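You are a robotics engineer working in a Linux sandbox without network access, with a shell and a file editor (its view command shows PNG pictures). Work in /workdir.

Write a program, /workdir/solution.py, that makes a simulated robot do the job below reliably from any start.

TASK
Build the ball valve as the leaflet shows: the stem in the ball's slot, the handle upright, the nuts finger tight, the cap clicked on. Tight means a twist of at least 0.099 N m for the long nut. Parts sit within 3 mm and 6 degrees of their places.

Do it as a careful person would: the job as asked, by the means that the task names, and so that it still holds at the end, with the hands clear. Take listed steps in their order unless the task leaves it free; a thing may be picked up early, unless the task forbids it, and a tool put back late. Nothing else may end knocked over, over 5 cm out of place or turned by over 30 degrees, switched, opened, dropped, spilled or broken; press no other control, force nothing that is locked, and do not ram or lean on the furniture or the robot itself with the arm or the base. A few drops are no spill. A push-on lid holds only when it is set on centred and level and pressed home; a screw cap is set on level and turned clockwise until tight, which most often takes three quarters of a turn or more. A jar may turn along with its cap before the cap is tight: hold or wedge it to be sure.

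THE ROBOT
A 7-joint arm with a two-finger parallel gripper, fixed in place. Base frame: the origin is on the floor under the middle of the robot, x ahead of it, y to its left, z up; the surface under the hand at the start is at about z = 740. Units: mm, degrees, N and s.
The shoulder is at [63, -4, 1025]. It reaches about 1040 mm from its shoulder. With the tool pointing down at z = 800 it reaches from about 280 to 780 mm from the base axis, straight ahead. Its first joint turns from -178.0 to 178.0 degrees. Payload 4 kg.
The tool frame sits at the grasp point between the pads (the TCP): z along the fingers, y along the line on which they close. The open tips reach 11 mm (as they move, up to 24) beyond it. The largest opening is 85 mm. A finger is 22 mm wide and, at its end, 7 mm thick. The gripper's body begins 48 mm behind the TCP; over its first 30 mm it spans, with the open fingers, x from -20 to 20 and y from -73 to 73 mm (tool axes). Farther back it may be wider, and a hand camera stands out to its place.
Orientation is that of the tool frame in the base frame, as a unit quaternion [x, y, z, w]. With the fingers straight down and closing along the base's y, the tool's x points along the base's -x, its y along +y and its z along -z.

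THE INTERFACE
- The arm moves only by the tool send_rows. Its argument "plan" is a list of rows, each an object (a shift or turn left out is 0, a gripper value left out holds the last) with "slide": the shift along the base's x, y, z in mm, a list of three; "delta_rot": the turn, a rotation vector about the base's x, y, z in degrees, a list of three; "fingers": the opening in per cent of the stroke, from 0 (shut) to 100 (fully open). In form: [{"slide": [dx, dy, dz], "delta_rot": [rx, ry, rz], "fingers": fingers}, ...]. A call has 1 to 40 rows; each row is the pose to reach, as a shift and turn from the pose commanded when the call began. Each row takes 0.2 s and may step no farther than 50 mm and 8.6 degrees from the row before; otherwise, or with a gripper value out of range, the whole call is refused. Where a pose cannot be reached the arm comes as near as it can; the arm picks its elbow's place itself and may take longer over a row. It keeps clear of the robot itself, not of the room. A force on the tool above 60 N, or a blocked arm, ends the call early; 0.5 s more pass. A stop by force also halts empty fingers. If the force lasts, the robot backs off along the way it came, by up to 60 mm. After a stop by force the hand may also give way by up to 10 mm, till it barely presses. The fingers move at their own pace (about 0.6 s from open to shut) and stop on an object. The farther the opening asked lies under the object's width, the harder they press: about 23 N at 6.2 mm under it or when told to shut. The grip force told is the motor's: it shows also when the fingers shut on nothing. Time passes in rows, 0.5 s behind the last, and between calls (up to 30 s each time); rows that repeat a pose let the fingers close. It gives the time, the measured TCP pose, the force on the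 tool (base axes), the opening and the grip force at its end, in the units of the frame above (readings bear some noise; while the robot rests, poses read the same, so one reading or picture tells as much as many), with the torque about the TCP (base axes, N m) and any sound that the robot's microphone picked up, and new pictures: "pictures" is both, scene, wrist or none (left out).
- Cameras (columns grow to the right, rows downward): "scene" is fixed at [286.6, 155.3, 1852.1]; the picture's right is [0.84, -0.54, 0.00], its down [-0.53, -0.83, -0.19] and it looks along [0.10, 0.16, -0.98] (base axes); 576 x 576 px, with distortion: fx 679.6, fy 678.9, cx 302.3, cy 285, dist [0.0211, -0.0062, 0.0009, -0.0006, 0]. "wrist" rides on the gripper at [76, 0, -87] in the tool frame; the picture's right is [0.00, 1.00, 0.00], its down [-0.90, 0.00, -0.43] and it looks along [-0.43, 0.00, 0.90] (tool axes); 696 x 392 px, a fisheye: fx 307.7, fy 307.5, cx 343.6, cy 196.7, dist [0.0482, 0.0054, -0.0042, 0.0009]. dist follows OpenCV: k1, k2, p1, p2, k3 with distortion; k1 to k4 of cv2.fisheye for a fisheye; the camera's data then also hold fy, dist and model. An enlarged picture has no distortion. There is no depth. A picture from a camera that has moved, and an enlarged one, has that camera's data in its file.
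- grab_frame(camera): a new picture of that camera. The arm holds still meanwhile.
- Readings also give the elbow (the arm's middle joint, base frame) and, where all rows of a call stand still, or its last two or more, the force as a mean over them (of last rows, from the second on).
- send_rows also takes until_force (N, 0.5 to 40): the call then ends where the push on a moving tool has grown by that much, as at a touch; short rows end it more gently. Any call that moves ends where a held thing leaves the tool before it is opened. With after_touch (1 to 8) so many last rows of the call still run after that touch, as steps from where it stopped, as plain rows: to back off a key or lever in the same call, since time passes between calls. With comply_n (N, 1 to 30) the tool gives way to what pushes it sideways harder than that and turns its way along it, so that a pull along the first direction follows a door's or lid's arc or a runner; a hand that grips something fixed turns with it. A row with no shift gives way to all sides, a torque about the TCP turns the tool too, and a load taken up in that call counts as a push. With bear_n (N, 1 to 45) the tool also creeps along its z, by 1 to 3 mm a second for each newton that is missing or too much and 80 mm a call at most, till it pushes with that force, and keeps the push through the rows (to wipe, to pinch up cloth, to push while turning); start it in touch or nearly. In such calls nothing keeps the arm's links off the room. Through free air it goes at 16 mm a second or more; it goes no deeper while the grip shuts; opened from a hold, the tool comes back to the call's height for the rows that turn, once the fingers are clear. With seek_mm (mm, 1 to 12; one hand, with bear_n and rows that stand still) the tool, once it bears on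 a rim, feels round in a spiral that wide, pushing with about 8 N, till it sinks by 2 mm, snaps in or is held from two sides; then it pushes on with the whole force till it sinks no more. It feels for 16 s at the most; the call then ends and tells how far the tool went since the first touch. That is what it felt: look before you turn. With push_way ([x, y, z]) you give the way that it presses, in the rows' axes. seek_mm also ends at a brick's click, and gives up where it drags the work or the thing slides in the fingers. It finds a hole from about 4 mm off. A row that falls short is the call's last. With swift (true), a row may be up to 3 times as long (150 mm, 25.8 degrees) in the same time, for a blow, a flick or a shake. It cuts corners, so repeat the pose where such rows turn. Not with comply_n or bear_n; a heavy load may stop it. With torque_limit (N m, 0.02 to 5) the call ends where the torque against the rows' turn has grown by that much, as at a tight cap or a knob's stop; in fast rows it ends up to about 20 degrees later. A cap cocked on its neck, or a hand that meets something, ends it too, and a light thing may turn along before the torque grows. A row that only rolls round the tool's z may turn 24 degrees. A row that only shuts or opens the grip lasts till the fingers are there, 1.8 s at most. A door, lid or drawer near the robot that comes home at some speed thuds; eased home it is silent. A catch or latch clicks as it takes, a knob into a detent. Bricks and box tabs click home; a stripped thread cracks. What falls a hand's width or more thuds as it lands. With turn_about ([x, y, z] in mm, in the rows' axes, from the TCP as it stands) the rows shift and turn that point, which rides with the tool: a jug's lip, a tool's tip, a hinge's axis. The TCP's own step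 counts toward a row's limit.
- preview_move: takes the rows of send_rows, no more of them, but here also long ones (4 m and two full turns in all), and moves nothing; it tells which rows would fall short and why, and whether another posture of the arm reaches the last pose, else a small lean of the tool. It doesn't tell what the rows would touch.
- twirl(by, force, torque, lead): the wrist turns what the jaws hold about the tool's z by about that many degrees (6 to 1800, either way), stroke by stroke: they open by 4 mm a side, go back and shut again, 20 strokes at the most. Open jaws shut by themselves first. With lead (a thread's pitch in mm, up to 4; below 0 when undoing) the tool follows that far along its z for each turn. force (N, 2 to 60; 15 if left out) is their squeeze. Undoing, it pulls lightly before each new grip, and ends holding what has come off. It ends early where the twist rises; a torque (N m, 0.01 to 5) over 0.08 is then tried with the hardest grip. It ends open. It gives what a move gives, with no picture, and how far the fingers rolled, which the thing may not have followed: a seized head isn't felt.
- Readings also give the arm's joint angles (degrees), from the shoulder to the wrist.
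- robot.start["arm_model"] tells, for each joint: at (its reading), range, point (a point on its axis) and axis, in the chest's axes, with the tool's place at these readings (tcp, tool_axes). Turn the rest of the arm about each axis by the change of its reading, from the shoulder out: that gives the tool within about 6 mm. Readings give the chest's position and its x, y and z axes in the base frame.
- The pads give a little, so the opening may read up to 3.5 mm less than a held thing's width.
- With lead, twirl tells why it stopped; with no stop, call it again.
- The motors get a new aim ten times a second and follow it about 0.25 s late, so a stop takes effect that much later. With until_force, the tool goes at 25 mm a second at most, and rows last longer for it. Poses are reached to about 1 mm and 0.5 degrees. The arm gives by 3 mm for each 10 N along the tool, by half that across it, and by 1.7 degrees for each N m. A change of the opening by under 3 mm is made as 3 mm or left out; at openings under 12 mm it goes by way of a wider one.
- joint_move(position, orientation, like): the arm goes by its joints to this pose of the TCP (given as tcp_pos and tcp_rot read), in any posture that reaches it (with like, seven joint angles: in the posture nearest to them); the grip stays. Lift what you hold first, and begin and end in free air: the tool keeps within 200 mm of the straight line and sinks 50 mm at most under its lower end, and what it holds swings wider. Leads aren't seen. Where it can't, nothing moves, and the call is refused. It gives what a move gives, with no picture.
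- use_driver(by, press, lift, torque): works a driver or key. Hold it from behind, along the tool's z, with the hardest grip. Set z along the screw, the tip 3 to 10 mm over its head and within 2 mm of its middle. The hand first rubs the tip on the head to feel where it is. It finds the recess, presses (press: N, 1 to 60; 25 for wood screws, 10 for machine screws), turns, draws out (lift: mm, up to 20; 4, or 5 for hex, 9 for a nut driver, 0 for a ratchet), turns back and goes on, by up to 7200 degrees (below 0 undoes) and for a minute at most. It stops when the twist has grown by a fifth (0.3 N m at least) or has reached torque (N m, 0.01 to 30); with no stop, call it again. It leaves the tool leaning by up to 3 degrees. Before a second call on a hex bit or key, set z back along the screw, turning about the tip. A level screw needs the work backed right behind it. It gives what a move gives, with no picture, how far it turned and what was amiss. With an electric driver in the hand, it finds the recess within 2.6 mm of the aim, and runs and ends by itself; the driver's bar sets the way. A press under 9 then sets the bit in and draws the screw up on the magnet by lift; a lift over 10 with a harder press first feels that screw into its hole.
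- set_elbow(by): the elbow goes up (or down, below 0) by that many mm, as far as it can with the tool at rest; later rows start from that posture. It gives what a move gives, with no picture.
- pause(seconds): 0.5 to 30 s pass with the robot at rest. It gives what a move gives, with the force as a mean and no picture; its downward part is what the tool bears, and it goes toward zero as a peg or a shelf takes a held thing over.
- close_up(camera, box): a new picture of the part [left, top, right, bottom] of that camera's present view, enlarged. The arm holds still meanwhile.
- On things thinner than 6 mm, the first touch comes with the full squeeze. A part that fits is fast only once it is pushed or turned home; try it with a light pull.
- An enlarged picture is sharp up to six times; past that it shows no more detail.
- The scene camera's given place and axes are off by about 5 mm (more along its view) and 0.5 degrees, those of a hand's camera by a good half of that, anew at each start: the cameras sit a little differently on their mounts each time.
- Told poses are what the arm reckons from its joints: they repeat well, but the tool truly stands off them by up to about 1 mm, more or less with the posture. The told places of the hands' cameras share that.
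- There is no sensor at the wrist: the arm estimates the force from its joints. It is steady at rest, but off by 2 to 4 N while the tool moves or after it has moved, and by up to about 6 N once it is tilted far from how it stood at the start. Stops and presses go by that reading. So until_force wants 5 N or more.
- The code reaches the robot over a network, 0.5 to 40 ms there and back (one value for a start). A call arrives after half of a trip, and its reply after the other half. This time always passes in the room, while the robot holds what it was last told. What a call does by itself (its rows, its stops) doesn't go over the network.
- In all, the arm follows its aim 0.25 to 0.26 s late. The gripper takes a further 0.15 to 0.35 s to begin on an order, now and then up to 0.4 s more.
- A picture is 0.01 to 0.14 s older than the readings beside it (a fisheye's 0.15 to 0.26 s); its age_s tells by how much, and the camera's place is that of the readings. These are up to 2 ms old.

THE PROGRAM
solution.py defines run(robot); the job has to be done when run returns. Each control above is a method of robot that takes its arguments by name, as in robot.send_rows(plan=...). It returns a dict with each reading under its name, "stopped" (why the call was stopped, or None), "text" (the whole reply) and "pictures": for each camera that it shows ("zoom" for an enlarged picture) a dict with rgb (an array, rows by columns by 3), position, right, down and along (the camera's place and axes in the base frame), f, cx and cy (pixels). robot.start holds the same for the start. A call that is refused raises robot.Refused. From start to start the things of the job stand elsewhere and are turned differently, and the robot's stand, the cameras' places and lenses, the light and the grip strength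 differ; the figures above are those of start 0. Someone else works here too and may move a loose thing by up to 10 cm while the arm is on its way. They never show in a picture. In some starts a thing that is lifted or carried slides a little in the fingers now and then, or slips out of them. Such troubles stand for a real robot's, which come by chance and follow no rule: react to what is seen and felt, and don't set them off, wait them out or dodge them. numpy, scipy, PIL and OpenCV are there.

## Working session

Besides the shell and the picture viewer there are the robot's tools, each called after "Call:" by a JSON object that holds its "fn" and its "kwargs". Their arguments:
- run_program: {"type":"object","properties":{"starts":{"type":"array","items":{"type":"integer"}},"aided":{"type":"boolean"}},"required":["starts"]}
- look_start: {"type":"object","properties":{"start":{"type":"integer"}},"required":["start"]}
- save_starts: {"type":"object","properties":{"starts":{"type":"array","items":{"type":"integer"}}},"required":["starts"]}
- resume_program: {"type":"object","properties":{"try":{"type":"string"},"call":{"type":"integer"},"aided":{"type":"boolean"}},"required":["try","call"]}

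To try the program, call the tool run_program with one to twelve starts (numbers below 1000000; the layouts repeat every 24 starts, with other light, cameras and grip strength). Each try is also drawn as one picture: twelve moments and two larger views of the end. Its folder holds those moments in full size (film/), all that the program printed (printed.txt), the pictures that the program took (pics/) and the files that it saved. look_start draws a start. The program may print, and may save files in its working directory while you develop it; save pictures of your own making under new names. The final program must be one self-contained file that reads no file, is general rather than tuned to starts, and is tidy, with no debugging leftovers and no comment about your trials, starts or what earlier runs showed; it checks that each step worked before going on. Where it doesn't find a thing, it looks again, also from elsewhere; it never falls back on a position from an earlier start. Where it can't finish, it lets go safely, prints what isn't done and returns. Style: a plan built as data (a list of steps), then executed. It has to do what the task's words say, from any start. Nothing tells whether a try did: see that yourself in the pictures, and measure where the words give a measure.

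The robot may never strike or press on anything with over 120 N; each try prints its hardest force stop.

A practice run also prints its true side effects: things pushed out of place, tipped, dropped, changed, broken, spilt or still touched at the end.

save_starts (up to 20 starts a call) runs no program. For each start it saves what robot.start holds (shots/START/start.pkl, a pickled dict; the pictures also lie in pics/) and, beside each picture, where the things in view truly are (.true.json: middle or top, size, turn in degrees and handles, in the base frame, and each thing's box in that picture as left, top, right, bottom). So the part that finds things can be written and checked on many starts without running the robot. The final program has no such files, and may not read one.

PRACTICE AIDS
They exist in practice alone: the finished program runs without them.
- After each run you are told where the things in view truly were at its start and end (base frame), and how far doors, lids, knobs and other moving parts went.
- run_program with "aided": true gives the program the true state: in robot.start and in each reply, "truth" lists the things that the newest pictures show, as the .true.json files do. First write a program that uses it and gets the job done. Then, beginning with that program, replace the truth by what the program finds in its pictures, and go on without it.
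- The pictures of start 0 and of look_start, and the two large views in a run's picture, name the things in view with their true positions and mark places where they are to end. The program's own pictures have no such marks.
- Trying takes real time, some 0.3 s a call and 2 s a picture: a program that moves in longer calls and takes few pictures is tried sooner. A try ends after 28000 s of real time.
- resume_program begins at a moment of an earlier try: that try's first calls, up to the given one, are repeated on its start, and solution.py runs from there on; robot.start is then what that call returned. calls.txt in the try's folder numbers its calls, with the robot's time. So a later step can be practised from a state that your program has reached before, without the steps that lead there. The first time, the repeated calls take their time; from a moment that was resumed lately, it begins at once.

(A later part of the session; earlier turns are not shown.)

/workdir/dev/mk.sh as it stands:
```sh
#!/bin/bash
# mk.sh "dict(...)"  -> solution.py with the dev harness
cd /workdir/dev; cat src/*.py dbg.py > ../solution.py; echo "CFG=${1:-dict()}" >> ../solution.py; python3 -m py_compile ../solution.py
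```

```bash
cd /workdir/dev/src; cat h_job.py; cat ../dbg.py
```

```text
# ---------------------------------------------------------------- the job

PITCH = 1.25


class Place(NamedTuple):
    """Where a part goes, and how."""
    kind: str
    goal: np.ndarray                # its pose in the fixture's frame
    stops: tuple                    # how far before the goal it is lined up with the thing named by `onto`
    short: float                    # how far before the goal it may be let go
    way: np.ndarray = DOWNWARD      # the way in
    onto: str = 'fixture'
    past: float = 2.5               # how far beyond the goal it is aimed
    lean: float = 12                # how far the hand may lean
    sink: float = None              # the fingertips' depth, if not the usual
    press: tuple = None             # the opening with which the fingers push on it afterwards, and how far its face is from its middle
    tight: bool = False             # it always needs that push
    rim: float = 0                  # the width of the rim on which it has to be centred
    fast: bool = False              # it cannot simply be pulled off again
    sure: float = 0.4               # the merit with which it has to be seen there

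    def askew(self, T):
        """How far a part at T is from being the right side up."""
        return angle_between(KINDS[self.kind].upward(T, self.goal), UP)

    def suits(self, T):
        """Whether a part at T, in the fixture's frame, sits right."""
        if KINDS[self.kind].fold > 4:
            return norm((T - self.goal)[:3, 3]) < 2.3 and angle_between(T[:3, 2], self.goal[:3, 2]) < 5
        return alike(T, self.goal, 2.3, 5)


class Job(Handler):
    def find(self, place):
        """The handiest of the loose parts that suit the place, measured."""
        kind, measured = KINDS[place.kind], []

        def awkward(thing):
            turned = place.askew(thing.pose) // 60
            doubt = 0.25 if turned > 1 and thing not in measured else 1
            flat = kind.thin and thing.place[2] < TABLE + 10
            return turned * doubt + flat / 2 + self.bench.trouble(thing.place) / 3 + norm(thing.place - self.arm.shoulder) / 2000

        for fresh in (False, True):
            if fresh:
                self.survey()
            while things := [thing for thing in self.bench.loose if thing.kind is kind]:
                thing = min(things, key=awkward)
                if thing in measured:
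                    return thing
                if self.locate(thing):
                    measured.append(thing)
        raise Setback(f'no {kind.name} was found')

    def fetch(self, place):
        """Take a part so that it can go to its place; it is set down and taken anew if need be. Returns its pose there."""
        for moves in range(4):
            thing = self.find(place)
            ready = thing.kind.model is not BALL or (place.askew(thing.pose) < 20 and self.find_slot(thing))
            plan = self.plan_fit(thing, place) if ready else None
            if plan:
                return self.take(thing, *plan)
            plan = (moves and place.askew(thing.pose) > 45 and self.plan_aside(thing, place, True)) or self.plan_aside(thing, place)
            if not plan:
                self.shove(thing)
                raise Setback(f'the {thing.kind.name} cannot be gripped where it lies')
            self.put_down(self.take(thing, *plan))
        raise Setback(f'the {place.kind} cannot be gripped as it has to be')

    def press(self, place, force):
        """Push a part home: down with the fingertips, at four points, or backward with the fingers' sides."""
        arm, fixture, (opening, face) = self.arm, self.bench.fixture, place.press
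        way, point = fixture[:3, :3] @ place.way, place.goal[:3, 3] - place.way * face
        upright = place.way is DOWNWARD
        for yaws in ((90, 270), (0, 180)) if upright else ((90,),):
            tips = point if upright else point - [0, 11, 6]
            T = min((fixture @ hand(yaw, 0, tips + UP * fingertip(opening)) for yaw in yaws), key=arm.effort)
            before = shift(*-way * (place.short + 8)) @ T
            self.travel(before, opening)
            arm.go(shift(*way * 3) @ T, step=2, until_force=6)
            arm.push(way, force)
            arm.go(before, step=10)

    def inspect(self, place):
        """Look at a place, from several sides if need be. Returns the part that is seen at or near it, or None."""
        kind, fixture = KINDS[place.kind], self.bench.fixture
        goal, upright, ahead = fixture @ place.goal, place.way is DOWNWARD, heading(fixture[:3, 1])
        starts = [shift(*fixture[:3, :3] @ place.way * -back) @ goal @ turn(z=yaw) for back in (0, 3, 6, 9)
                  for yaw in {'nut': (0, 15, 30, 45), 'cap': (0, 15, 30, 45), 'body': (0, 90, 180, 270)}.get(kind.name, (0,))]
        spread = (0.05, 0.05, 3, 2, 2, 1) if upright else (0.5, 3, 0.4, 2.5, 2, 1)
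        screens = [shape for shape in self.bench.screens() if shape[0] is not kind.model or not alike(shape[1], goal, 1, 1)]
        above = [(42, ahead if kind.model is BALL else None), (30, ahead + 35), (30, ahead - 35)]
        for slant, facing in above if upright else [(35, ahead + 90), (35, ahead - 90), (10, None)]:
            thing = Thing(kind, goal)
            view = self.peek(thing.place, kind.model.radius + 20, slant, facing, thing)
            thing.pose, agree = max((fit(kind.model, T, [view], spread, (2, 1, 0.5), screens, fixture) for T in starts), key=lambda f: f[1])
            if kind.model is BALL:
                thing.pose, contrast = slot_in(view, thing.pose)
                agree *= contrast > 0.4
            sunk = (thing.pose - goal)[:3, 3] @ fixture[:3, :3] @ place.way > 3
            if not sunk and agree * np.sqrt(1 if kind.paint == 'steel' else view.coat(kind, thing.pose, screens)[1]) > place.sure:
                return thing
        return None

    def screw(self, torque):
        """Turn the nut between the fingers until it takes this twist."""
        for _ in range(4):
            self.arm.twirl(1800, torque, PITCH)
            if 'twist' in (self.arm.state['stopped'] or ''):
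                return
        raise Setback('the nut does not get tight')

    def centre(self, place):
        """Close the fingers round a ring and the rim that it lies on, from two sides."""
        arm, width = self.arm, place.rim
        for yaws in ((90, 270), (0, 180)):
            T = min((self.bench.fixture @ hand(yaw, 0, place.goal[:3, 3] + UP * (fingertip(width) - 5)) for yaw in yaws), key=arm.effort)
            self.travel(shift(z=20) @ T, width + 14)
            arm.go(T, step=4, until_force=8)
            arm.grip(width - 2)
            arm.grip(width + 14)
            arm.move(UP * 20, step=10)

    def fit_in(self, place):
        """Fetch a part and leave it at its place."""
        goal = self.fetch(place)
        self.insert(place, goal)
        if place.kind == 'nut':
            self.screw(0.04)
        self.lost = self.let_go()

    def settle(self, place, thing):
        """Help a part on that has stopped short of its place."""
        if place.kind == 'nut':
            self.tighten(place, 0.06, thing.pose)
        if place.rim:
            self.centre(place)
        if place.press:
            self.press(place, 48 if place.way is DOWNWARD else 25)

    def take_off(self, place, thing):
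        """Take a part off the valve, and set it aside."""
        self.bench.measure(thing, [self.peek(thing.place, thing.kind.model.radius + 16, slant, but=thing) for slant in (0, 38)])
        plan = self.plan_fit(thing, place) or self.plan_aside(thing, place)
        if plan:
            self.bench.loose.append(thing)
            self.pick(thing, plan[0], self.bench.fixture[:3, :3] @ place.way * -place.stops[0])
            self.lost = None

    def landed(self, place):
        """The part that last left the fingers, if it has come down at the place and not beside it."""
        lost, goal = self.lost, apply(self.bench.fixture, place.goal[:3, 3])
        if not lost or norm((lost.place - goal)[:2]) > 60:
            return None
        if lost in self.bench.loose and self.locate(lost):
            if norm((lost.place - goal)[:2]) > 4 or lost.place[2] < goal[2] - 15:
                self.lost = None
                return None
            self.bench.loose.remove(lost)
        self.lost = self.inspect(place)
        return self.lost

    def confirm(self, place):
        """See that a part sits right, and help it on if it does not."""
        bench, goal = self.bench, self.bench.fixture @ place.goal
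        for tries in (2, 1, 0):
            thing = self.inspect(place)
            if not thing:
                self.drop_at(KINDS[place.kind], goal)
                raise Setback(f'the {place.kind} is not at its place')
            if place.suits(inv(bench.fixture) @ thing.pose):
                break
            if not tries:
                if not place.fast:
                    self.take_off(place, thing)
                raise Setback(f'the {place.kind} does not sit right')
            self.settle(place, thing)
        self.lost = None
        bench.built.append(Thing(KINDS[place.kind], goal))
        self.missing[place.kind] -= 1

    def build(self, place):
        if not self.landed(place):
            self.fit_in(place)
        if place.rim:
            self.centre(place)
        if place.tight:
            self.press(place, 30)
        self.confirm(place)

    def click(self, cock):
        """With the stem right in, the handle stops the cap just before it can catch. So the cap is cocked until it jams on
        the pin, draws the stem out a little, and is pushed home under a load from the side, which keeps the stem out."""
        arm, (side, way) = self.arm, self.bench.fixture[:3, :2].T
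        arm.push(way, 9)
        home, pin = arm.aim, apply(arm.aim @ self.held.pose, [0, 0, -4])

        def cocked(share, out):
            clear = 8.5 * np.sin(np.radians(abs(cock) * share))
            return shift(*pin - way * (out + clear)) @ turn(z=cock * share) @ shift(*-pin) @ home

        if 'snap' in arm.heard:
            return
        course = [(0.25, 0), (0.5, 0), (0.75, 0), (1, 0), (1, 0), (1, 1.7), (1, 3.3), (1, 3.3), (0.66, 3.3), (0.33, 3.3), (0, 3.5)]
        arm.follow([cocked(*stage) for stage in course for _ in range(2)])
        arm.bear(side, 24, 30)
        if (arm.pose - home)[:3, 3] @ side > 12:
            arm.move(way * -14, step=5)
            raise Setback('the cap has come off the pin')
        for _ in range(14):
            if arm.follow([shift(*way * 1.3) @ arm.aim] * 2) or 'snap' in arm.heard or arm.force @ way < -15:
                break
        arm.go(shift(*way * ((arm.pose - home)[:3, 3] @ way)) @ home, step=8)
        self.check_hold()

    def click_on(self, place):
        """Fetch the cap, and keep hold of it until it is heard to catch."""
        arm = self.arm
        if 'snap' not in arm.heard:
            if thing := self.landed(place):
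                self.take_off(place, thing)
                raise Setback('the cap only hangs on the pin')
            self.insert(place, self.fetch(place))
            for cock in (15, -15, 18, -18, 20, -20):
                if 'snap' not in arm.heard:
                    self.click(cock)
            arm.push(self.bench.fixture[:3, 1], 12)
            self.lost = self.let_go()
            if 'snap' not in arm.heard:
                raise Setback('the cap did not click')
        self.confirm(place)

    def straighten(self, place):
        """Close the fingers on the handle's upper wing, and see that it stands upright."""
        arm, width = self.arm, KINDS[place.kind].holds[0].width
        T = self.bench.fixture @ hand(90, 0, place.goal[:3, 3] + [0, -4, 14 + fingertip(width)])
        self.travel(shift(z=30) @ T, width + 18)
        if arm.touch(T, 8, 5) < 4:
            arm.pinch(width, True)
            arm.grip(width + 18)
        arm.move(UP * 30, step=15)
        thing = self.inspect(place)
        if not (thing and place.suits(inv(self.bench.fixture) @ thing.pose)):
            raise Setback(f'the {place.kind} is not upright')

    def tighten(self, place, torque, nut=None):
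        arm, (hold, *_) = self.arm, KINDS['nut'].holds
        goal = self.bench.fixture @ place.goal
        point = goal[:3, 3] + UP * (0 if nut is None else (nut - goal)[2, 3])
        T = min((pinching(point, heading(goal[:3, 0]) + yaw, 0, hold.sink, hold.width) for yaw in range(45, 360, 90)), key=arm.effort)
        self.travel(shift(z=16) @ T, 23)
        if arm.touch(T, 8, 4) > 3:
            raise Setback('the fingers do not go over the nut')
        self.screw(torque)
        arm.move(UP * 30, step=15)

    def withdraw(self):
        self.travel(self.arm.within(self.bench.fixture @ hand(90, 0, (0, -120, 330))), STROKE)

    def recover(self):
        """After a setback: put down whatever is held, as level as it can be."""
        if self.held:
            kind, carry = self.held.kind, self.held.pose
            tops = [(carry @ S)[:3, :3] @ rest[2, :3] for rest in kind.rests for S in kind.twins]
            level = min((tilt_for(up) for up in tops if abs(up[1]) < 0.2), key=abs, default=0)
            grip, spots = self.grip._replace(carry=carry), self.bench.free_spots(self.arm.pose[:3, 3], self.arm.shoulder)
            pose = next((Q for fall in (0, 2, 4, 7, 11, 16, 25) for tilt in (np.clip(level, -50, 50), 0)
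                         for Q in self.spare_poses(self.held, grip, tilt, ROOMS[1], spots, fall)), None)
            if pose is None:
                raise Setback(f'there is no place to put the {kind.name} down')
            self.put_down(pose)


NUTS = [Place('nut', shift(x, y, 110.7), (17,), 13.5, lean=2, past=-6, fast=True) for x, y in STUDS]
CROSSWISE = [NUTS[k] for k in (0, 3, 1, 2)]
WING = Place('handle', shift(0, -60.4, 62.1) @ FRONTWARD, (22, 11), 2, BACKWARD, 'stem', lean=56, press=(12, 4.1), sure=0.33)
PLAN = [
    ('find the fixture and the parts', Job.set_up),
    ('lower seal', Job.build, Place('seal', shift(z=39.2), (85, 14), 10.5, lean=2, press=(52, 1.35), tight=True)),
    ('lower seat, cup up', Job.build, Place('seat', shift(z=45.3), (80, 10), 2.5, press=(30, 5.45), sure=0.52)),
    ('ball, slot to the front', Job.build, Place('ball', shift(z=62.8), (75, 14), 2, sure=0.25)),
    ('centre body', Job.build, Place('body', shift(z=62.8), (80, 40), 2.5, press=(52, 21.8), sure=0.35)),
    ('stem', Job.build, Place('stem', shift(0, -45.2, 62.8) @ FRONTWARD, (36,), 2.2, BACKWARD, 'body', 0.3, 56, press=(0, 28.1), sure=0.35)),
    ('upper seat, cup down', Job.build, Place('seat', shift(z=80) @ UPTURNED, (50, 15), 6, sink=-1, press=(26, 5.45), sure=0.45)),
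    ('upper seal', Job.build, Place('seal', shift(z=86), (40, 8), 5.5, lean=2, rim=59.6)),
    ('upper end', Job.build, Place('end', shift(z=96.3), (45, 28), 5.5, press=(52, 0.4), tight=True)),
    *[(f'washer {k + 1}', Job.build, Place('washer', shift(x, y, 97.7), (22,), 8)) for k, (x, y) in enumerate(STUDS)],
    *[(f'nut {k + 1}', Job.build, nut) for k, nut in enumerate(CROSSWISE)],
    *[(f'nut {k + 1} to {torque} N m', Job.tighten, nut, torque) for torque in (0.12, 0.16) for k, nut in enumerate(CROSSWISE)],
    ('gland ring', Job.build, Place('ring', shift(0, -51.1, 62.4) @ FRONTWARD, (33, 21), 2, BACKWARD, 'stem', lean=56, press=(14, 5.07))),
    ('handle', Job.build, WING),
    ('cap, clicked on', Job.click_on, Place('cap', shift(0, -71.9, 61.8) @ FRONTWARD, (13,), 2.5, BACKWARD, 'stem', lean=56,
                                            press=(0, 7.45), fast=True, sure=0.35)),
    ('handle upright', Job.straighten, WING),
    ('take the hand away', Job.withdraw),
]
ATTEMPTS = 20


def attempt(job, title, action, *details):
    """Do one step, starting afresh after each setback. Returns whether it is done."""
    for _ in range(ATTEMPTS):
        try:
            job.recover()
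            action(job, *details)
            return True
        except (Setback, job.robot.Refused) as setback:
            print(f'{title}: {setback}')
    return False


def execute(job, plan):
    for done, step in enumerate(plan):
        if not attempt(job, *step):
            if job.bench:
                attempt(job, *plan[-1])
            print('Not done:', '; '.join(title for title, *_ in plan[done:]))
            return
    print('The valve is built.')


def run(robot):
    job = Job(robot)
    job.missing = Counter(details[0].kind for _, action, *details in PLAN if action in (Job.build, Job.click_on))
    execute(job, PLAN)


# ======================= dev only
import pickle,os,time,sys,json
np.set_printoptions(precision=2,suppress=True,linewidth=200,legacy='1.25')
class Spy:
    def __init__(s,robot,n=0): s._r=robot;s.n=n;s.start=robot.start;s.Refused=robot.Refused;s.t=robot.start['t'];s.truth=None
    def __getattr__(s,k):
        f=getattr(s._r,k)
        def g(**a):
            s.n+=1;r=f(**a);s.t=r.get('t',s.t)
            if 'truth' in r and r['truth']: s.truth=r['truth']
            if k not in('close_up','grab_frame','preview_move'):
                x=tail(r)
                if x and not (a.get('until_force') and 'changed by as much' in x and 'heard' not in x): log('   !',k,x[:260],'J',np.round(r['joint angles']).astype(int).tolist() if 'reach' in x else '')
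            return r
        return g
def tail(st):
    known=('t:','tcp_','wrist_f','torque:','opening','grip_f','joint','elbow','chest','mean force','stops so far')
    return ' / '.join(l for l in st['text'].split('\n') if l and not l.startswith(known))
JOB=None;LOG=open('log.txt','w');NP=[0]
def log(*a):
    print(f'[{JOB.robot.n} {JOB.robot.t:.0f}s]' if JOB else '',*a,file=LOG,flush=True)
def rel(T):
    if JOB.bench is None: return T[:3,3]
    T=inv(JOB.bench.fixture)@T;return np.r_[T[:3,3],rotvec(T)].round(1)
def dif(T,U): 
    R=JOB.bench.fixture[:3,:3].T if JOB.bench else np.eye(3)
    return np.r_[R@(T-U)[:3,3],R@rotvec(T@inv(U))].round(1)
NAMES={id(k.model):n for n,k in KINDS.items()};NAMES[id(FIXTURE)]='fixture'
TN={'body seal':'seal','ball seat':'seat','slotted ball':'ball','centre body':'body','upper valve end':'end','valve stem':'stem','gland ring':'ring','wing handle':'handle','stud washer':'washer','long nut':'nut','stem cap':'cap'}
_fit=fit;FITS=[]
def fit(model,T,views,spread,reaches=(1.6,.9,.5),screens=(),axes=np.eye(4)):
    r=_fit(model,T,views,spread,reaches,screens,axes);FITS.append((model,T,views,r,list(screens)));return r
def snap(name,view,items,screens=()):
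    im=np.clip(view.rgb,0,255).astype(np.uint8).copy()
    for m,T in items:
        for u,w in view.trace(m,T,[*[s for s in screens if s[0] is not m or not alike(s[1],T,5,400)],*[i for i in items if i[0] is not m],*view.hand])[1][::2]: cv2.circle(im,(int(u),int(w)),1,(255,0,0),-1)
    cv2.putText(im,f'{NP[0]} {name}',(5,30),0,1.1,(255,255,0),2);cv2.imwrite(f's{NP[0]:03d}.jpg',im[...,::-1]);NP[0]+=1;return f's{NP[0]-1:03d}'
_look=Arm.look;VIEWS=[]
def look(s,point,half):
    v=_look(s,point,half);VIEWS.append(v);del VIEWS[:-8];return v
Arm.look=look
def true(name,T):
    c=[t for t in JOB.robot.truth or [] if TN.get(t['name'])==name]
    if not c: return ''
    t=min(c,key=lambda t:norm(t['centre']-T[:3,3]));return f"true-est {(t['centre']-T[:3,3])@JOB.bench.fixture[:3,:3]} tilt {t['tilt']} yaw {wrap(t['yaw']-heading(JOB.bench.fixture[:3,0])):.0f}"
def keep(name,**d):
    def pv(v): return (dict(v.data,rgb=cv2.imencode('.jpg',v.data['rgb'],[1,95])[1]),v.hand[0][1] if v.hand else None,JOB.arm.opening)
    if 'views' in d: d['views']=[pv(v) for v in d['views']]
    pickle.dump(dict(d,state=state()),open(f'k{NP[0]:03d}_{name}.pkl','wb'))
def after(cls,name):
    def deco(f):
        o=getattr(cls,name)
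        def g(s,*a,**k):
            FITS.clear();t=time.process_time();pre=[x.pose.copy() for x in a if isinstance(x,Thing)]
            try: r=o(s,*a,**k)
            except Setback as e:
                if name in('line_up','pick'):
                    log(name,'SETBACK',e,[round(x[3][1],2) for x in FITS],snap(name+' FAIL',VIEWS[-1],[(FITS[0][0],FITS[0][3][0])]) if FITS else '')
                raise
            f(s,r,pre,time.process_time()-t,*a,**k);return r
        setattr(cls,name,g)
    return deco
@after(Scout,'survey')
def _(s,r,pre,t): log('survey',f'{t:.0f}cpu',' '.join(f"{x.kind.name}{rel(x.pose)[:2].round().astype(int).tolist()}" for x in s.bench.loose),'leaflet',rel(s.bench.leaflet))
@after(Scout,'seek')
def _(s,r,pre,t,kind,areas,*a,**k): log(' spot',kind.name,[round(m,2) for m,_ in r[:6]],f'{t:.0f}cpu',snap('spot '+kind.name,areas[0][0],[(kind.model,T) for m,T in r[:1]]) if len(areas)==1 else '')
@after(Bench,'measure')
def _(s,r,pre,t,thing,views):
    keep('measure',views=views,kind=thing.kind.name,pre=pre[0],pose=thing.pose,truth=JOB.robot.truth)
    log(' measure',thing.kind.name,round(r,2),rel(thing.pose),'fits',[round(x[3][1],2) for x in FITS],true(thing.kind.name,thing.pose),f'{t:.0f}cpu',snap('measure',views[1],[thing.shape],s.screens(thing)))
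_cal=calibrate
def calibrate(v,F):
    r=_cal(v,F);log('calibrate',r[0][:3,3],rotvec(r[0]),r[1][:3,3],rotvec(r[1]),round(r[2],2));return r
_slot=slot_in
def slot_in(view,T):
    r=_slot(view,T);log(' slot',round(r[1],2),rel(r[0]),'seen from',round(wrap(heading(T[:3,3]-view.eye)-heading(r[0][:3,1]))),true('ball',r[0]),snap('slot',view,[(BALL,r[0])]));return r
def gs(p):
    if not p: return None
    g,Q=p;f=lambda T:f'yaw {wrap(hand_yaw(T)-heading(JOB.bench.fixture[:3,1])):.0f} tilt {np.degrees(np.arctan2(-T[2,0],-T[2,2])):.0f} roll {JOB.arm.roll(T):.0f}'
    return f'w{g.hold.width} s{g.hold.sink} o{g.opening} pick {f(g.pose)} -> {rel(Q)[:3]} {f(Q@inv(g.carry))}'
@after(Handler,'plan_fit')
def _(s,r,pre,t,*a):
    if sys._getframe(2).f_code.co_name!='leads_on': log(' plan_fit',gs(r),f'{t:.0f}cpu')
@after(Handler,'plan_aside')
def _(s,r,pre,t,*a):
    if sys._getframe(2).f_code.co_name!='leads_on': log(' plan_aside',gs(r),f'{t:.0f}cpu')
@after(Handler,'plan_shove')
def _(s,r,pre,t,*a): log(' plan_shove',r and (rel(r[0]),r[1]@s.bench.fixture[:3,:3]),f'{t:.0f}cpu')
@after(Handler,'pick')
def _(s,r,pre,t,thing,grip,*a): log(' pick',f'g{s.arm.state["grip_force"]}',round(FITS[0][3][1],2),'moved',dif(thing.pose,pre[0]),'op',s.arm.opening,'carry',(s.held.pose-grip.carry)[:3,3],snap('pick',VIEWS[-1],[thing.shape]))
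@after(Handler,'line_up')
def _(s,r,pre,t,place,goal):
    keep('line_up',views=VIEWS[-1:],start=FITS[0][1],goal=goal,truth=JOB.robot.truth,tool=s.arm.pose)
    A=inv(s.arm.pose);d=lambda x:np.r_[(A@x[3][0]-A@x[1])[:3,3],A[:3,:3]@rotvec(x[3][0]@inv(x[1]))].round(1)
    log(' line_up firm',round(FITS[0][3][1],2),d(FITS[0]),'slid',round(FITS[1][3][1],2),d(FITS[1]),'onto',round(FITS[-1][3][1],2),dif(r,goal)[[0,1,2,5]],'op',s.arm.opening,
        snap('line_up',VIEWS[-1],[(s.held.kind.model,s.arm.pose@s.held.pose),(FITS[-1][0],FITS[-1][3][0])],s.bench.screens()))
@after(Job,'inspect')
def _(s,r,pre,t,place):
    goal=s.bench.fixture@place.goal;T=r.pose if r else goal;keep('inspect',views=VIEWS[-1:],goal=goal,kind=place.kind,truth=JOB.robot.truth)
    by={}
    for x in FITS: by[id(x[2][0])]=max(by.get(id(x[2][0]),0),round(x[3][1],2))
    log(' inspect',place.kind,r and place.suits(inv(s.bench.fixture)@T),list(by.values()),'coat',np.round(VIEWS[-1].coat(KINDS[place.kind],T,s.bench.screens()),2),dif(T,goal),true(place.kind,goal),snap('inspect',VIEWS[-1],[(KINDS[place.kind].model,T)],s.bench.screens()))
_follow=Arm.follow
def follow(s,poses,opening=None,**o):
    r=_follow(s,poses,opening,**o)
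    if len(poses)==2 and poses[0] is poses[1] and JOB.held and abs(s.force@JOB.bench.fixture[:3,0])>6: log('    ',rel(s.pose@JOB.held.pose)[:3],(s.force@JOB.bench.fixture[:3,:3]).round(1),s.opening)
    if o and JOB.bench and (r or JOB.held): log('  guarded','STOP' if r else 'end','off',dif(s.pose,poses[-1])[:3],'F',s.force@JOB.bench.fixture[:3,:3],*(('part',rel(s.pose@JOB.held.pose)[:3]) if JOB.held else ()))
    return r
Arm.follow=follow
_move=Arm.move;_push=Arm.bear
def push(s,way,force,*a):
    tr=[];p=s.pose
    def mv(*a,**k): r=_move(s,*a,**k);tr.append((round(float((s.pose-p)[:3,3]@way),1),round(float(-s.force@way))));return r
    s.move=mv;r=_push(s,way,force,*a);del s.move;log('  push from',rel(p)[:3],tr);return r
Arm.bear=push
@after(Job,"click")
def _(s,r,pre,t,cock): log(" click",cock,s.arm.heard,rel(s.arm.pose@s.held.pose)[:3],s.arm.force@s.bench.fixture[:3,:3],s.arm.opening)
_tw=Arm.twirl
def twirl(s,*a): r=_tw(s,*a);log('  twirl',rel(s.pose)[:3],'op',s.opening);return r
Arm.twirl=twirl
_travel=Scout.travel;FUZZ=dict(left=0,rng=None)
def travel(s,goal,opening=None):
    if s.held and FUZZ['left']>0 and norm((goal-s.arm.aim)[:2,3])>60:
        FUZZ['left']-=1;P=s.route(goal,s.arm.opening);k=int(FUZZ['rng'].integers(0,max(len(P)-3,1)))
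        s.arm.follow(P[:k]);log('FUZZ drop',s.held.kind.name,k,'of',len(P),rel(s.arm.pose@s.held.pose)[:3]);s.arm.follow(P[k:k+4],min(s.arm.opening+14,85));s.check_hold()
    return _travel(s,goal,opening)
Scout.travel=travel
_drop=Scout.check_hold
def check_hold(s):
    if s.held and not s.arm.holds(s.grip.hold): log('LOST',s.held.kind.name,rel(s.arm.pose@s.held.pose)[:3])
    _drop(s)
Scout.check_hold=check_hold
def sabotage(job,place,lie):
    kind=KINDS[place.kind];fake=place._replace(goal=lie);rests=kind.rests;log('SABOTAGE',place.kind,rotvec(lie));first=True
    if min(fake.askew(r) for r in rests)>5: kind.rests=rests+[kind.grounded(lie)]
    job.plan_fit=lambda *a:True
    try:
        for _ in range(3):
            job.recover();thing=job.find(place) if first else job.find(fake._replace(goal=job.bench.loose[-1].pose));first=False
            if fake.askew(thing.pose)<12: break
            plan=job.plan_aside(thing,fake,True) or job.plan_aside(thing,fake)
            if not plan: break
            job.put_down(job.take(thing,*plan))
            if fake.askew(job.bench.loose[-1].pose)<kind.rights: break
    except Setback as e: log('sabotage setback',e)
    del job.plan_fit;kind.rests=rests;log('SABOTAGE done')
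def state():
    j=JOB;b=j.bench;th=lambda l:[(t.kind.name,t.pose) for t in l]
    return dict(mount=j.arm.mount,n=j.robot.n,missing=j.missing,surveys=j.surveys,bench=b and (b.fixture,b.leaflet,th(b.loose),th(b.built)),held=j.held and (j.held.kind.name,j.held.pose))
def restore(j,S):
    j.arm.mount=S['mount'];j.missing=S['missing'];j.surveys=S['surveys']
    if S['bench']:
        F,L,lo,bu=S['bench'];b=j.bench=Bench(F);b.leaflet=L;b.loose=[Thing(KINDS[k],T) for k,T in lo];b.built=[Thing(KINDS[k],T) for k,T in bu]
def run(robot):
    global JOB
    cfg=CFG;n=int(os.getcwd().split('start')[-1]);first=0
    if robot.start['t']>0.1:
        d=glob.glob(f"/workdir/runs/{cfg['from']:03d}_start{n}")[0];first=cfg['step'];S=pickle.load(open(f'{d}/step{first:02d}.pkl','rb'))
        now=robot.start;spy=Spy(robot,S['n']);spy.start=pickle.load(open(d+'/start.pkl','rb'));JOB=job=Job(spy);job.arm.state=S['last'];job.arm.aim=S['aim'];restore(job,S)
    else:
        spy=Spy(robot);JOB=job=Job(spy);job.missing=Counter(d[0].kind for _,a,*d in PLAN if a in (Job.build,Job.click_on))
    pickle.dump(dict(spy.start),open('start.pkl','wb'))
    def wrapped(k,title,action):
        seen=[]
        def g(job,*d):
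            if not seen: pickle.dump(dict(state(),last={a:b for a,b in job.arm.state.items() if a!='pictures'},aim=job.arm.aim),open(f'step{k:02d}.pkl','wb'))
            seen.append(1);log(f'== {k} {title}' if len(seen)==1 else f'== retry {k} {title}')
            if len(seen)==1:
                FUZZ['left']=int(n in cfg.get('fuzz',()) and FUZZ['rng'].random()<cfg.get('p',1))
                if k in cfg.get('sab',{}).get(n,{}): sabotage(job,d[0],eval(cfg['sab'][n][k]))
            try:
                if cfg.get('neg') and len(seen)==1 and action is Job.build: log('NEG');job.inspect(d[0])
                return action(job,*d)
            except Setback as e:
                log('SETBACK',e)
                if len(seen)>=cfg.get('tries',8): log('GIVE UP');raise SystemExit
                raise
        return g
    t=time.time();FUZZ['rng']=np.random.default_rng(n+cfg.get('seed',0))
    if 'exp' in cfg: return EXP(job)
    try: execute(job,[(p[0],wrapped(k,*p[:2]),*p[2:]) for k,p in enumerate(PLAN) if first<=k<cfg.get('stop',99) and k not in cfg.get('skip',())])
    except SystemExit: pass
    job.robot.grab_frame(camera='scene')
    for x in job.robot.truth or []:
        p=apply(inv(job.bench.fixture),x['centre'])
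        if norm(p[:2])<90 and p[2]>30: log('  FINAL',x['name'],p.round(1),'yaw',round(wrap(x['yaw']-heading(job.bench.fixture[:3,0]))),'tilt',x['tilt'],x['foot_top_z'])
    log('END real',round(time.time()-t),'cpu',round(time.process_time()))
import glob
```

```bash
cd /workdir/dev; cp -r src src_040b; ./mk.sh "dict(tries=10,fuzz=(84,85,86,87),p=0.55,skip=range(17,25))"; tail -1 ../solution.py; ls ../runs | tail -5
```

```text
CFG=dict(tries=10,fuzz=(84,85,86,87),p=0.55,skip=range(17,25))
040_start67
040_start68
040_start69
040_start70
040_start71
```

Call:
{"fn": "run_program", "kwargs": {"starts": [74,78,80,83,84,85,86,87], "aided": true}}

```text
start 74: the program ran to its end; ended at 2492 s after 1018 calls; force stops 0; side effects: none; picture: runs/041_start74/film.png
truly, at the start (base frame, mm): body seal middle [317.0, 566.0, 755.0], turned -45.0 degrees; body seal middle [262.0, 622.0, 755.0], turned -45.0 degrees; ball seat middle [221.0, 342.0, 746.0], turned -57.0 degrees; ball seat middle [224.0, 555.0, 745.0], turned -70.0 degrees; slotted ball middle [166.0, 673.0, 756.0], turned 64.0 degrees; centre body middle [261.0, 458.0, 763.0], turned -125.0 degrees; upper valve end middle [95.0, 456.0, 755.0], turned -83.0 degrees; stud washer middle [559.0, 332.0, 755.0], turned -45.0 degrees; stud washer middle [535.0, 298.0, 747.0], turned -56.0 degrees; stud washer middle [633.0, 243.0, 747.0], turned -46.0 degrees; stud washer middle [602.0, 286.0, 747.0], turned -57.0 degrees; valve stem middle [436.0, 214.0, 752.0], turned -45.0 degrees; gland ring middle [477.0, 181.0, 757.0], turned -45.0 degrees; wing handle middle [513.0, 144.0, 781.0], turned -45.0 degrees; long nut middle [429.0, 526.0, 746.0], turned 164.0 degrees; long nut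 middle [401.0, 233.0, 750.0], turned 141.0 degrees
truly, at the end (base frame, mm): body seal middle [400.0, 400.0, 779.0], turned -50.0 degrees; ball seat middle [400.0, 400.0, 820.0], turned -67.0 degrees; slotted ball middle [400.0, 400.0, 803.0], turned -45.0 degrees; centre body middle [397.0, 397.0, 804.0], turned -44.0 degrees; upper valve end middle [400.0, 400.0, 836.0], turned -45.0 degrees; stud washer middle [399.0, 441.0, 838.0], turned -166.0 degrees; stud washer middle [358.0, 399.0, 838.0], turned 178.0 degrees; stud washer middle [399.0, 358.0, 838.0], turned -132.0 degrees; stud washer middle [440.0, 399.0, 838.0], turned -13.0 degrees; valve stem middle [369.0, 368.0, 802.0], turned -45.0 degrees; gland ring middle [364.0, 363.0, 802.0], turned 135.0 degrees; wing handle middle [357.0, 357.0, 801.0], turned 135.0 degrees; long nut middle [359.0, 400.0, 851.0], turned 138.0 degrees; long nut middle [400.0, 441.0, 851.0], turned 73.0 degrees; long nut middle [441.0, 400.0, 851.0], turned 20.0 degrees; long nut middle [400.0, 359.0, 851.0], turned -154.0 degrees
lower seal: the seal has slid in the fingers
washer 1: the fingers did not get hold of the washer
washer 3: the fingers did not get hold of the washer
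washer 3: the fingers did not get hold of the washer
washer 3: the fingers did not get hold of the washer
The valve is built.

start 78: the program ran to its end; ended at 2316 s after 956 calls; force stops 0; side effects: none; picture: runs/041_start78/film.png
truly, at the start (base frame, mm): body seal middle [579.0, 117.0, 755.0], turned -91.0 degrees; body seal middle [575.0, 204.0, 755.0], turned -90.0 degrees; ball seat middle [344.0, 134.0, 746.0], turned -22.0 degrees; ball seat middle [497.0, 202.0, 745.0], turned -64.0 degrees; slotted ball middle [446.0, 78.0, 756.0], turned 110.0 degrees; centre body middle [329.0, -107.0, 763.0], turned -70.0 degrees; upper valve end middle [344.0, 288.0, 755.0], turned -5.0 degrees; stud washer middle [580.0, -210.0, 755.0], turned -90.0 degrees; stud washer middle [558.0, -274.0, 747.0], turned -94.0 degrees; stud washer middle [562.0, -310.0, 753.0], turned -94.0 degrees; stud washer middle [580.0, -360.0, 755.0], turned -90.0 degrees; valve stem middle [410.0, -207.0, 752.0], turned -90.0 degrees; gland ring middle [415.0, -259.0, 757.0], turned -90.0 degrees; wing handle middle [415.0, -311.0, 781.0], turned -90.0 degrees; long nut middle [636.0, -86.0, 746.0], turned -38.0 degrees; long nut middle [473.0, -185.0, 746.0], turned 0.0 degrees
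truly, at the end (base frame, mm): body seal middle [515.0, -50.0, 779.0], turned -155.0 degrees; centre body middle [511.0, -50.0, 804.0], turned -89.0 degrees; upper valve end middle [515.0, -50.0, 836.0], turned 0.0 degrees; stud washer middle [544.0, -21.0, 838.0], turned -80.0 degrees; stud washer middle [544.0, -79.0, 838.0], turned -50.0 degrees; stud washer middle [486.0, -21.0, 838.0], turned 69.0 degrees; stud washer middle [486.0, -79.0, 838.0], turned -81.0 degrees; valve stem middle [470.0, -51.0, 802.0], turned -90.0 degrees; gland ring middle [463.0, -51.0, 802.0], turned 90.0 degrees; wing handle middle [454.0, -50.0, 801.0], turned -90.0 degrees; long nut middle [486.0, -21.0, 851.0], turned 159.0 degrees; long nut middle [544.0, -21.0, 851.0], turned 88.0 degrees; long nut middle [544.0, -79.0, 851.0], turned -88.0 degrees; long nut middle [486.0, -79.0, 851.0], turned 167.0 degrees; stem cap middle [443.0, -51.0, 801.0], turned -90.0 degrees
lower seal: the seal slipped out of the fingers
upper seal: the seal has been moved
upper seal: the seal has slid in the fingers
The valve is built.

start 80: the program ran to its end; ended at 2313 s after 971 calls; force stops 0; side effects: none; picture: runs/041_start80/film.png
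truly, at the start (base frame, mm): body seal middle [256.0, 636.0, 755.0], turned -47.0 degrees; body seal middle [191.0, 692.0, 755.0], turned -45.0 degrees; ball seat middle [390.0, 560.0, 746.0], turned 21.0 degrees; ball seat middle [123.0, 652.0, 745.0], turned -43.0 degrees; slotted ball middle [119.0, 453.0, 756.0], turned -68.0 degrees; centre body middle [2.0, 703.0, 763.0], turned 64.0 degrees; upper valve end middle [103.0, 808.0, 755.0], turned 142.0 degrees; stud washer middle [470.0, 368.0, 747.0], turned -53.0 degrees; stud washer middle [523.0, 368.0, 755.0], turned -45.0 degrees; stud washer middle [551.0, 303.0, 747.0], turned -40.0 degrees; stud washer middle [594.0, 297.0, 755.0], turned -45.0 degrees; valve stem middle [366.0, 285.0, 752.0], turned -45.0 degrees; gland ring middle [406.0, 252.0, 757.0], turned -45.0 degrees; wing handle middle [443.0, 215.0, 781.0], turned -45.0 degrees; long nut middle [260.0, 374.0, 746.0], turned 5.0 degrees; long nut middle [253.0, 281.0, 746.0], turned 31.0 degrees
truly, at the end (base frame, mm): body seal middle [329.0, 471.0, 779.0], turned -21.0 degrees; slotted ball middle [329.0, 471.0, 803.0], turned -44.0 degrees; centre body middle [326.0, 468.0, 804.0], turned -45.0 degrees; upper valve end middle [329.0, 471.0, 836.0], turned -45.0 degrees; stud washer middle [288.0, 470.0, 838.0], turned 75.0 degrees; stud washer middle [369.0, 471.0, 838.0], turned 59.0 degrees; stud washer middle [329.0, 429.0, 838.0], turned -35.0 degrees; valve stem middle [298.0, 439.0, 802.0], turned -45.0 degrees; gland ring middle [293.0, 434.0, 802.0], turned 135.0 degrees; wing handle middle [286.0, 428.0, 801.0], turned 135.0 degrees; long nut middle [329.0, 429.0, 851.0], turned -142.0 degrees; long nut middle [329.0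, 511.0, 851.0], turned -173.0 degrees; long nut middle [370.0, 470.0, 851.0], turned -99.0 degrees; long nut middle [288.0, 470.0, 851.0], turned -40.0 degrees; stem cap middle [278.0, 419.0, 801.0], turned -45.0 degrees; ball valve leaflet middle [528.0, 644.0, 873.0], turned -41.0 degrees
upper seat, cup down: the seat slipped out of the fingers
The valve is built.

start 83: the program ran to its end; ended at 2454 s after 1026 calls; force stops 1, the hardest at 68 N; side effects: none; picture: runs/041_start83/film.png
truly, at the start (base frame, mm): body seal middle [360.0, 607.0, 755.0], turned -43.0 degrees; body seal middle [299.0, 670.0, 755.0], turned -47.0 degrees; ball seat middle [282.0, 498.0, 746.0], turned 105.0 degrees; ball seat middle [222.0, 564.0, 745.0], turned -9.0 degrees; slotted ball middle [35.0, 563.0, 756.0], turned 173.0 degrees; centre body middle [356.0, 283.0, 763.0], turned -69.0 degrees; upper valve end middle [127.0, 494.0, 755.0], turned 3.0 degrees; stud washer middle [600.0, 354.0, 747.0], turned -56.0 degrees; stud washer middle [617.0, 278.0, 747.0], turned -50.0 degrees; stud washer middle [631.0, 333.0, 755.0], turned -40.0 degrees; stud washer middle [688.0, 270.0, 747.0], turned -35.0 degrees; valve stem middle [472.0, 250.0, 752.0], turned -45.0 degrees; gland ring middle [512.0, 216.0, 757.0], turned -45.0 degrees; wing handle middle [549.0, 180.0, 781.0], turned -45.0 degrees; long nut middle [312.0, 430.0, 746.0], turned -145.0 degrees; long nut middle [507.0, 166.0, 752.0], turned -117.0 degrees
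truly, at the end (base frame, mm): body seal middle [435.0, 435.0, 779.0], turned -68.0 degrees; centre body middle [432.0, 432.0, 804.0], turned -45.0 degrees; upper valve end middle [435.0, 435.0, 836.0], turned -45.0 degrees; stud washer middle [435.0, 394.0, 838.0], turned 120.0 degrees; stud washer middle [434.0, 476.0, 838.0], turned -134.0 degrees; stud washer middle [393.0, 435.0, 838.0], turned 178.0 degrees; stud washer middle [476.0, 435.0, 838.0], turned 84.0 degrees; valve stem middle [404.0, 403.0, 802.0], turned -45.0 degrees; gland ring middle [399.0, 398.0, 802.0], turned 135.0 degrees; wing handle middle [392.0, 392.0, 801.0], turned -45.0 degrees; long nut middle [435.0, 394.0, 851.0], turned 152.0 degrees; long nut middle [435.0, 476.0, 851.0], turned -48.0 degrees; long nut middle [394.0, 435.0, 851.0], turned 142.0 degrees; long nut middle [476.0, 435.0, 851.0], turned -166.0 degrees; stem cap middle [385.0, 384.0, 801.0], turned -45.0 degrees
upper seal: the seal slipped out of the fingers
washer 2: the fingers did not get hold of the washer
washer 2: the washer has slid in the fingers
washer 2: the fingers did not get hold of the washer
The valve is built.

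start 84: the program ran to its end; ended at 2885 s after 1344 calls; force stops 0; side effects: none; picture: runs/041_start84/film.png
truly, at the start (base frame, mm): body seal middle [575.0, 276.0, 755.0], turned -90.0 degrees; body seal middle [575.0, 357.0, 755.0], turned -98.0 degrees; ball seat middle [641.0, 137.0, 746.0], turned 100.0 degrees; ball seat middle [498.0, 372.0, 745.0], turned -69.0 degrees; slotted ball middle [769.0, 315.0, 756.0], turned 8.0 degrees; centre body middle [421.0, 199.0, 763.0], turned -15.0 degrees; upper valve end middle [308.0, 43.0, 755.0], turned 62.0 degrees; stud washer middle [566.0, -58.0, 755.0], turned -100.0 degrees; stud washer middle [582.0, -124.0, 747.0], turned -89.0 degrees; stud washer middle [530.0, -115.0, 747.0], turned -91.0 degrees; stud washer middle [547.0, -175.0, 747.0], turned -83.0 degrees; valve stem middle [410.0, -57.0, 752.0], turned -90.0 degrees; gland ring middle [415.0, -109.0, 757.0], turned -90.0 degrees; wing handle middle [415.0, -161.0, 781.0], turned -90.0 degrees; long nut middle [522.0, 223.0, 746.0], turned 144.0 degrees; long nut middle [342.0, -46.0, 746.0], turned 122.0 degrees
truly, at the end (base frame, mm): 
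centre body: the body slipped out of the fingers
centre body: no body was found
stem: the fingers did not get hold of the stem
upper seat, cup down: the seat slipped out of the fingers
upper seal: the seal slipped out of the fingers
upper end: the end slipped out of the fingers
upper end: the end slipped out of the fingers
washer 1: the fingers did not get hold of the washer
washer 1: the washer slipped out of the fingers
washer 1: the fingers did not get hold of the washer
washer 1: the fingers did not get hold of the washer
washer 2: the washer slipped out of the fingers
washer 2: the fingers did not get hold of the washer
washer 2: the fingers did not get hold of the washer
washer 2: the fingers did not get hold of the washer
washer 2: the washer has slid in the fingers
washer 3: the fingers did not get hold of the washer
washer 3: the fingers did not get hold of the washer
washer 3: the fingers did not get hold of the washer
washer 3: the washer slipped out of the fingers
washer 4: the fingers did not get hold of the washer
washer 4: the fingers did not get hold of the washer
washer 4: the fingers did not get hold of the washer
washer 4: the fingers did not get hold of the washer
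washer 4: the fingers did not get hold of the washer
washer 4: the fingers did not get hold of the washer
washer 4: the fingers did not get hold of the washer
washer 4: the fingers did not get hold of the washer
washer 4: the fingers did not get hold of the washer

start 85: the program ran to its end; ended at 2876 s after 1414 calls; force stops 0; side effects: none; picture: runs/041_start85/film.png
truly, at the start (base frame, mm): body seal middle [580.0, 223.0, 755.0], turned -94.0 degrees; body seal middle [575.0, 304.0, 755.0], turned -90.0 degrees; ball seat middle [350.0, -65.0, 746.0], turned -109.0 degrees; ball seat middle [443.0, 278.0, 745.0], turned -85.0 degrees; slotted ball middle [390.0, 83.0, 756.0], turned 170.0 degrees; centre body middle [351.0, 210.0, 763.0], turned 152.0 degrees; upper valve end middle [490.0, 374.0, 755.0], turned -1.0 degrees; stud washer middle [560.0, -124.0, 747.0], turned -96.0 degrees; stud washer middle [580.0, -160.0, 755.0], turned -90.0 degrees; stud washer middle [540.0, -179.0, 747.0], turned -81.0 degrees; stud washer middle [553.0, -243.0, 747.0], turned -107.0 degrees; valve stem middle [400.0, -122.0, 752.0], turned -93.0 degrees; gland ring middle [415.0, -159.0, 757.0], turned -90.0 degrees; wing handle middle [415.0, -211.0, 781.0], turned -90.0 degrees; long nut middle [484.0, 207.0, 746.0], turned -58.0 degrees; long nut middle [419.0, -393.0, 746.0], turned -30.0 degrees
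truly, at the end (base frame, mm): body seal middle [516.0, 50.0, 779.0], turned 154.0 degrees; ball seat middle [515.0, 50.0, 820.0], turned 19.0 degrees; slotted ball middle [516.0, 50.0, 803.0], turned -90.0 degrees; centre body middle [511.0, 50.0, 804.0], turned -90.0 degrees; upper valve end middle [516.0, 50.0, 836.0], turned 0.0 degrees; stud washer middle [544.0, 21.0, 838.0], turned 5.0 degrees; stud washer middle [485.0, 79.0, 838.0], turned -178.0 degrees; stud washer middle [544.0, 79.0, 838.0], turned 34.0 degrees; stud washer middle [490.0, 59.0, 838.0], turned -71.0 degrees; valve stem middle [469.0, 50.0, 802.0], turned 90.0 degrees; gland ring middle [415.0, -159.0, 757.0], turned -90.0 degrees; wing handle middle [415.0, -211.0, 781.0], turned -90.0 degrees; long nut middle [484.0, 207.0, 746.0], turned -58.0 degrees; long nut middle [419.0, -393.0, 746.0], turned -30.0 degrees; long nut middle [580.0, -372.0, 746.0], turned 99.0 degrees; long nut middle [448.0, -30.0, 746.0], turned 152.0 degrees
lower seal: the seal slipped out of the fingers
lower seal: the seal slipped out of the fingers
lower seat, cup up: the seat slipped out of the fingers
lower seat, cup up: the fingers did not get hold of the seat
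lower seat, cup up: the fingers did not get hold of the seat
lower seat, cup up: the seat has been moved
lower seat, cup up: the fingers did not get hold of the seat
stem: the stem slipped out of the fingers
upper seat, cup down: the seat has been moved
upper seat, cup down: the seat has been moved
upper seat, cup down: the seat slipped out of the fingers
upper seat, cup down: the fingers did not get hold of the seat
upper seal: the fingers did not get hold of the seal
upper seal: the seal slipped out of the fingers
upper seal: the fingers did not get hold of the seal
upper end: the end slipped out of the fingers
washer 1: the fingers did not get hold of the washer
washer 1: the fingers did not get hold of the washer
washer 1: the washer slipped out of the fingers
washer 1: the fingers did not get hold of the washer
washer 2: the fingers did not get hold of the washer
washer 2: the fingers did not get hold of the washer
washer 3: the fingers did not get hold of the washer
washer 3: the washer slipped out of the fingers
washer 3: the fingers did not get hold of the washer
washer 3: the fingers did not get hold of the washer
washer 3: the washer cannot be gripped where it lies
washer 3: the fingers did not get hold of the washer
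washer 4: the fingers did not get hold of the washer
washer 4: the fingers did not get hold of the washer
washer 4: the fingers did not get hold of the washer
washer 4: the fingers did not get hold of the washer
washer 4: the washer cannot be gripped where it lies
washer 4: the washer cannot be gripped where it lies
washer 4: the washer cannot be gripped where it lies
washer 4: the washer cannot be gripped where it lies
washer 4: the washer cannot be gripped where it lies

start 86: the program ran to its end; ended at 2466 s after 1379 calls; force stops 0; side effects: none; picture: runs/041_start86/film.png
truly, at the start (base frame, mm): body seal middle [353.0, 673.0, 755.0], turned -45.0 degrees; body seal middle [298.0, 728.0, 755.0], turned -45.0 degrees; ball seat middle [355.0, 409.0, 746.0], turned -126.0 degrees; ball seat middle [255.0, 617.0, 745.0], turned -78.0 degrees; slotted ball middle [108.0, 694.0, 756.0], turned 144.0 degrees; centre body middle [250.0, 452.0, 763.0], turned 20.0 degrees; upper valve end middle [159.0, 574.0, 755.0], turned 63.0 degrees; stud washer middle [594.0, 386.0, 747.0], turned -45.0 degrees; stud washer middle [616.0, 348.0, 747.0], turned -30.0 degrees; stud washer middle [654.0, 369.0, 752.0], turned -48.0 degrees; stud washer middle [675.0, 328.0, 747.0], turned -35.0 degrees; valve stem middle [474.0, 321.0, 752.0], turned -45.0 degrees; gland ring middle [512.0, 287.0, 757.0], turned -45.0 degrees; wing handle middle [549.0, 250.0, 781.0], turned -45.0 degrees; long nut middle [613.0, 152.0, 746.0], turned -48.0 degrees; long nut middle [327.0, 312.0, 746.0], turned 145.0 degrees
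truly, at the end (base frame, mm): body seal middle [435.0, 506.0, 779.0], turned 21.0 degrees; centre body middle [432.0, 503.0, 804.0], turned -46.0 degrees; upper valve end middle [435.0, 506.0, 836.0], turned 135.0 degrees; stud washer middle [393.0, 505.0, 838.0], turned 62.0 degrees; valve stem middle [402.0, 473.0, 802.0], turned -46.0 degrees; gland ring middle [512.0, 287.0, 757.0], turned -45.0 degrees; wing handle middle [549.0, 250.0, 781.0], turned -45.0 degrees; long nut middle [613.0, 152.0, 746.0], turned -48.0 degrees; long nut middle [327.0, 312.0, 746.0], turned 145.0 degrees; long nut middle [714.0, 221.0, 746.0], turned -141.0 degrees; long nut middle [820.0, 330.0, 746.0], turned 139.0 degrees; stem cap middle [580.0, 214.0, 754.0], turned -55.0 degrees; ball valve leaflet middle [662.0, 568.0, 873.0], turned -47.0 degrees
lower seal: the seal slipped out of the fingers
lower seal: the fingers did not get hold of the seal
lower seat, cup up: the seat slipped out of the fingers
ball, slot to the front: the ball slipped out of the fingers
stem: the stem slipped out of the fingers
upper seat, cup down: the seat slipped out of the fingers
upper seal: the seal slipped out of the fingers
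upper end: the end slipped out of the fingers
washer 1: the fingers did not get hold of the washer
washer 1: the fingers did not get hold of the washer
washer 1: the washer slipped out of the fingers
washer 1: the fingers did not get hold of the washer
washer 1: the fingers did not get hold of the washer
washer 1: the fingers did not get hold of the washer
washer 1: the washer has slid in the fingers
washer 3: the fingers did not get hold of the washer
washer 4: no washer was found
washer 4: no washer was found
washer 4: no washer was found
washer 4: no washer was found
washer 4: no washer was found
washer 4: no washer was found
washer 4: no washer was found
washer 4: no washer was found
washer 4: no washer was found

start 87: the program ran to its end; ended at 1044 s after 415 calls; force stops 0; side effects: none; picture: runs/041_start87/film.png
truly, at the start (base frame, mm): body seal middle [353.0, 602.0, 755.0], turned -45.0 degrees; body seal middle [292.0, 655.0, 755.0], turned -44.0 degrees; ball seat middle [316.0, 307.0, 746.0], turned -119.0 degrees; ball seat middle [210.0, 561.0, 745.0], turned -70.0 degrees; slotted ball middle [364.0, 795.0, 756.0], turned -170.0 degrees; centre body middle [305.0, 450.0, 763.0], turned 169.0 degrees; upper valve end middle [124.0, 505.0, 755.0], turned -130.0 degrees; stud washer middle [591.0, 366.0, 755.0], turned -41.0 degrees; stud washer middle [633.0, 258.0, 747.0], turned -41.0 degrees; stud washer middle [608.0, 310.0, 747.0], turned -47.0 degrees; stud washer middle [665.0, 274.0, 747.0], turned -50.0 degrees; valve stem middle [472.0, 250.0, 752.0], turned -45.0 degrees; gland ring middle [512.0, 216.0, 757.0], turned -45.0 degrees; wing handle middle [549.0, 180.0, 781.0], turned -45.0 degrees;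 long nut middle [488.0, 533.0, 746.0], turned -54.0 degrees; long nut middle [642.0, 146.0, 746.0], turned -56.0 degrees
truly, at the end (base frame, mm): body seal middle [435.0, 435.0, 779.0], turned -84.0 degrees; body seal middle [292.0, 655.0, 755.0], turned -44.0 degrees; ball seat middle [435.0, 435.0, 785.0], turned 179.0 degrees; ball seat middle [210.0, 561.0, 745.0], turned -70.0 degrees; slotted ball middle [445.0, 430.0, 807.0], turned 149.0 degrees; centre body middle [387.0, 432.0, 793.0], turned -103.0 degrees; upper valve end middle [124.0, 505.0, 755.0], turned -130.0 degrees; stud washer middle [591.0, 366.0, 755.0], turned -41.0 degrees; stud washer middle [633.0, 258.0, 747.0], turned -41.0 degrees; stud washer middle [608.0, 310.0, 747.0], turned -47.0 degrees; stud washer middle [665.0, 274.0, 747.0], turned -50.0 degrees; valve stem middle [472.0, 250.0, 752.0], turned -45.0 degrees; gland ring middle [512.0, 216.0, 757.0], turned -45.0 degrees; wing handle middle [549.0, 180.0, 781.0], turned -45.0 degrees; long nut middle [488.0, 533.0, 746.0], turned -54.0 degrees; long nut middle [642.0, 146.0, 746.0], turned -56.0 degrees
lower seat, cup up: the seat slipped out of the fingers
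ball, slot to the front: the ball slipped out of the fingers
centre body: the body slipped out of the fingers
centre body: the body cannot be gripped where it lies
centre body: the body cannot be gripped where it lies
centre body: the body cannot be gripped where it lies
centre body: the body cannot be gripped where it lies
centre body: the body cannot be gripped where it lies
centre body: the body cannot be gripped where it lies
centre body: the body cannot be gripped where it lies
centre body: the body cannot be gripped where it lies
```

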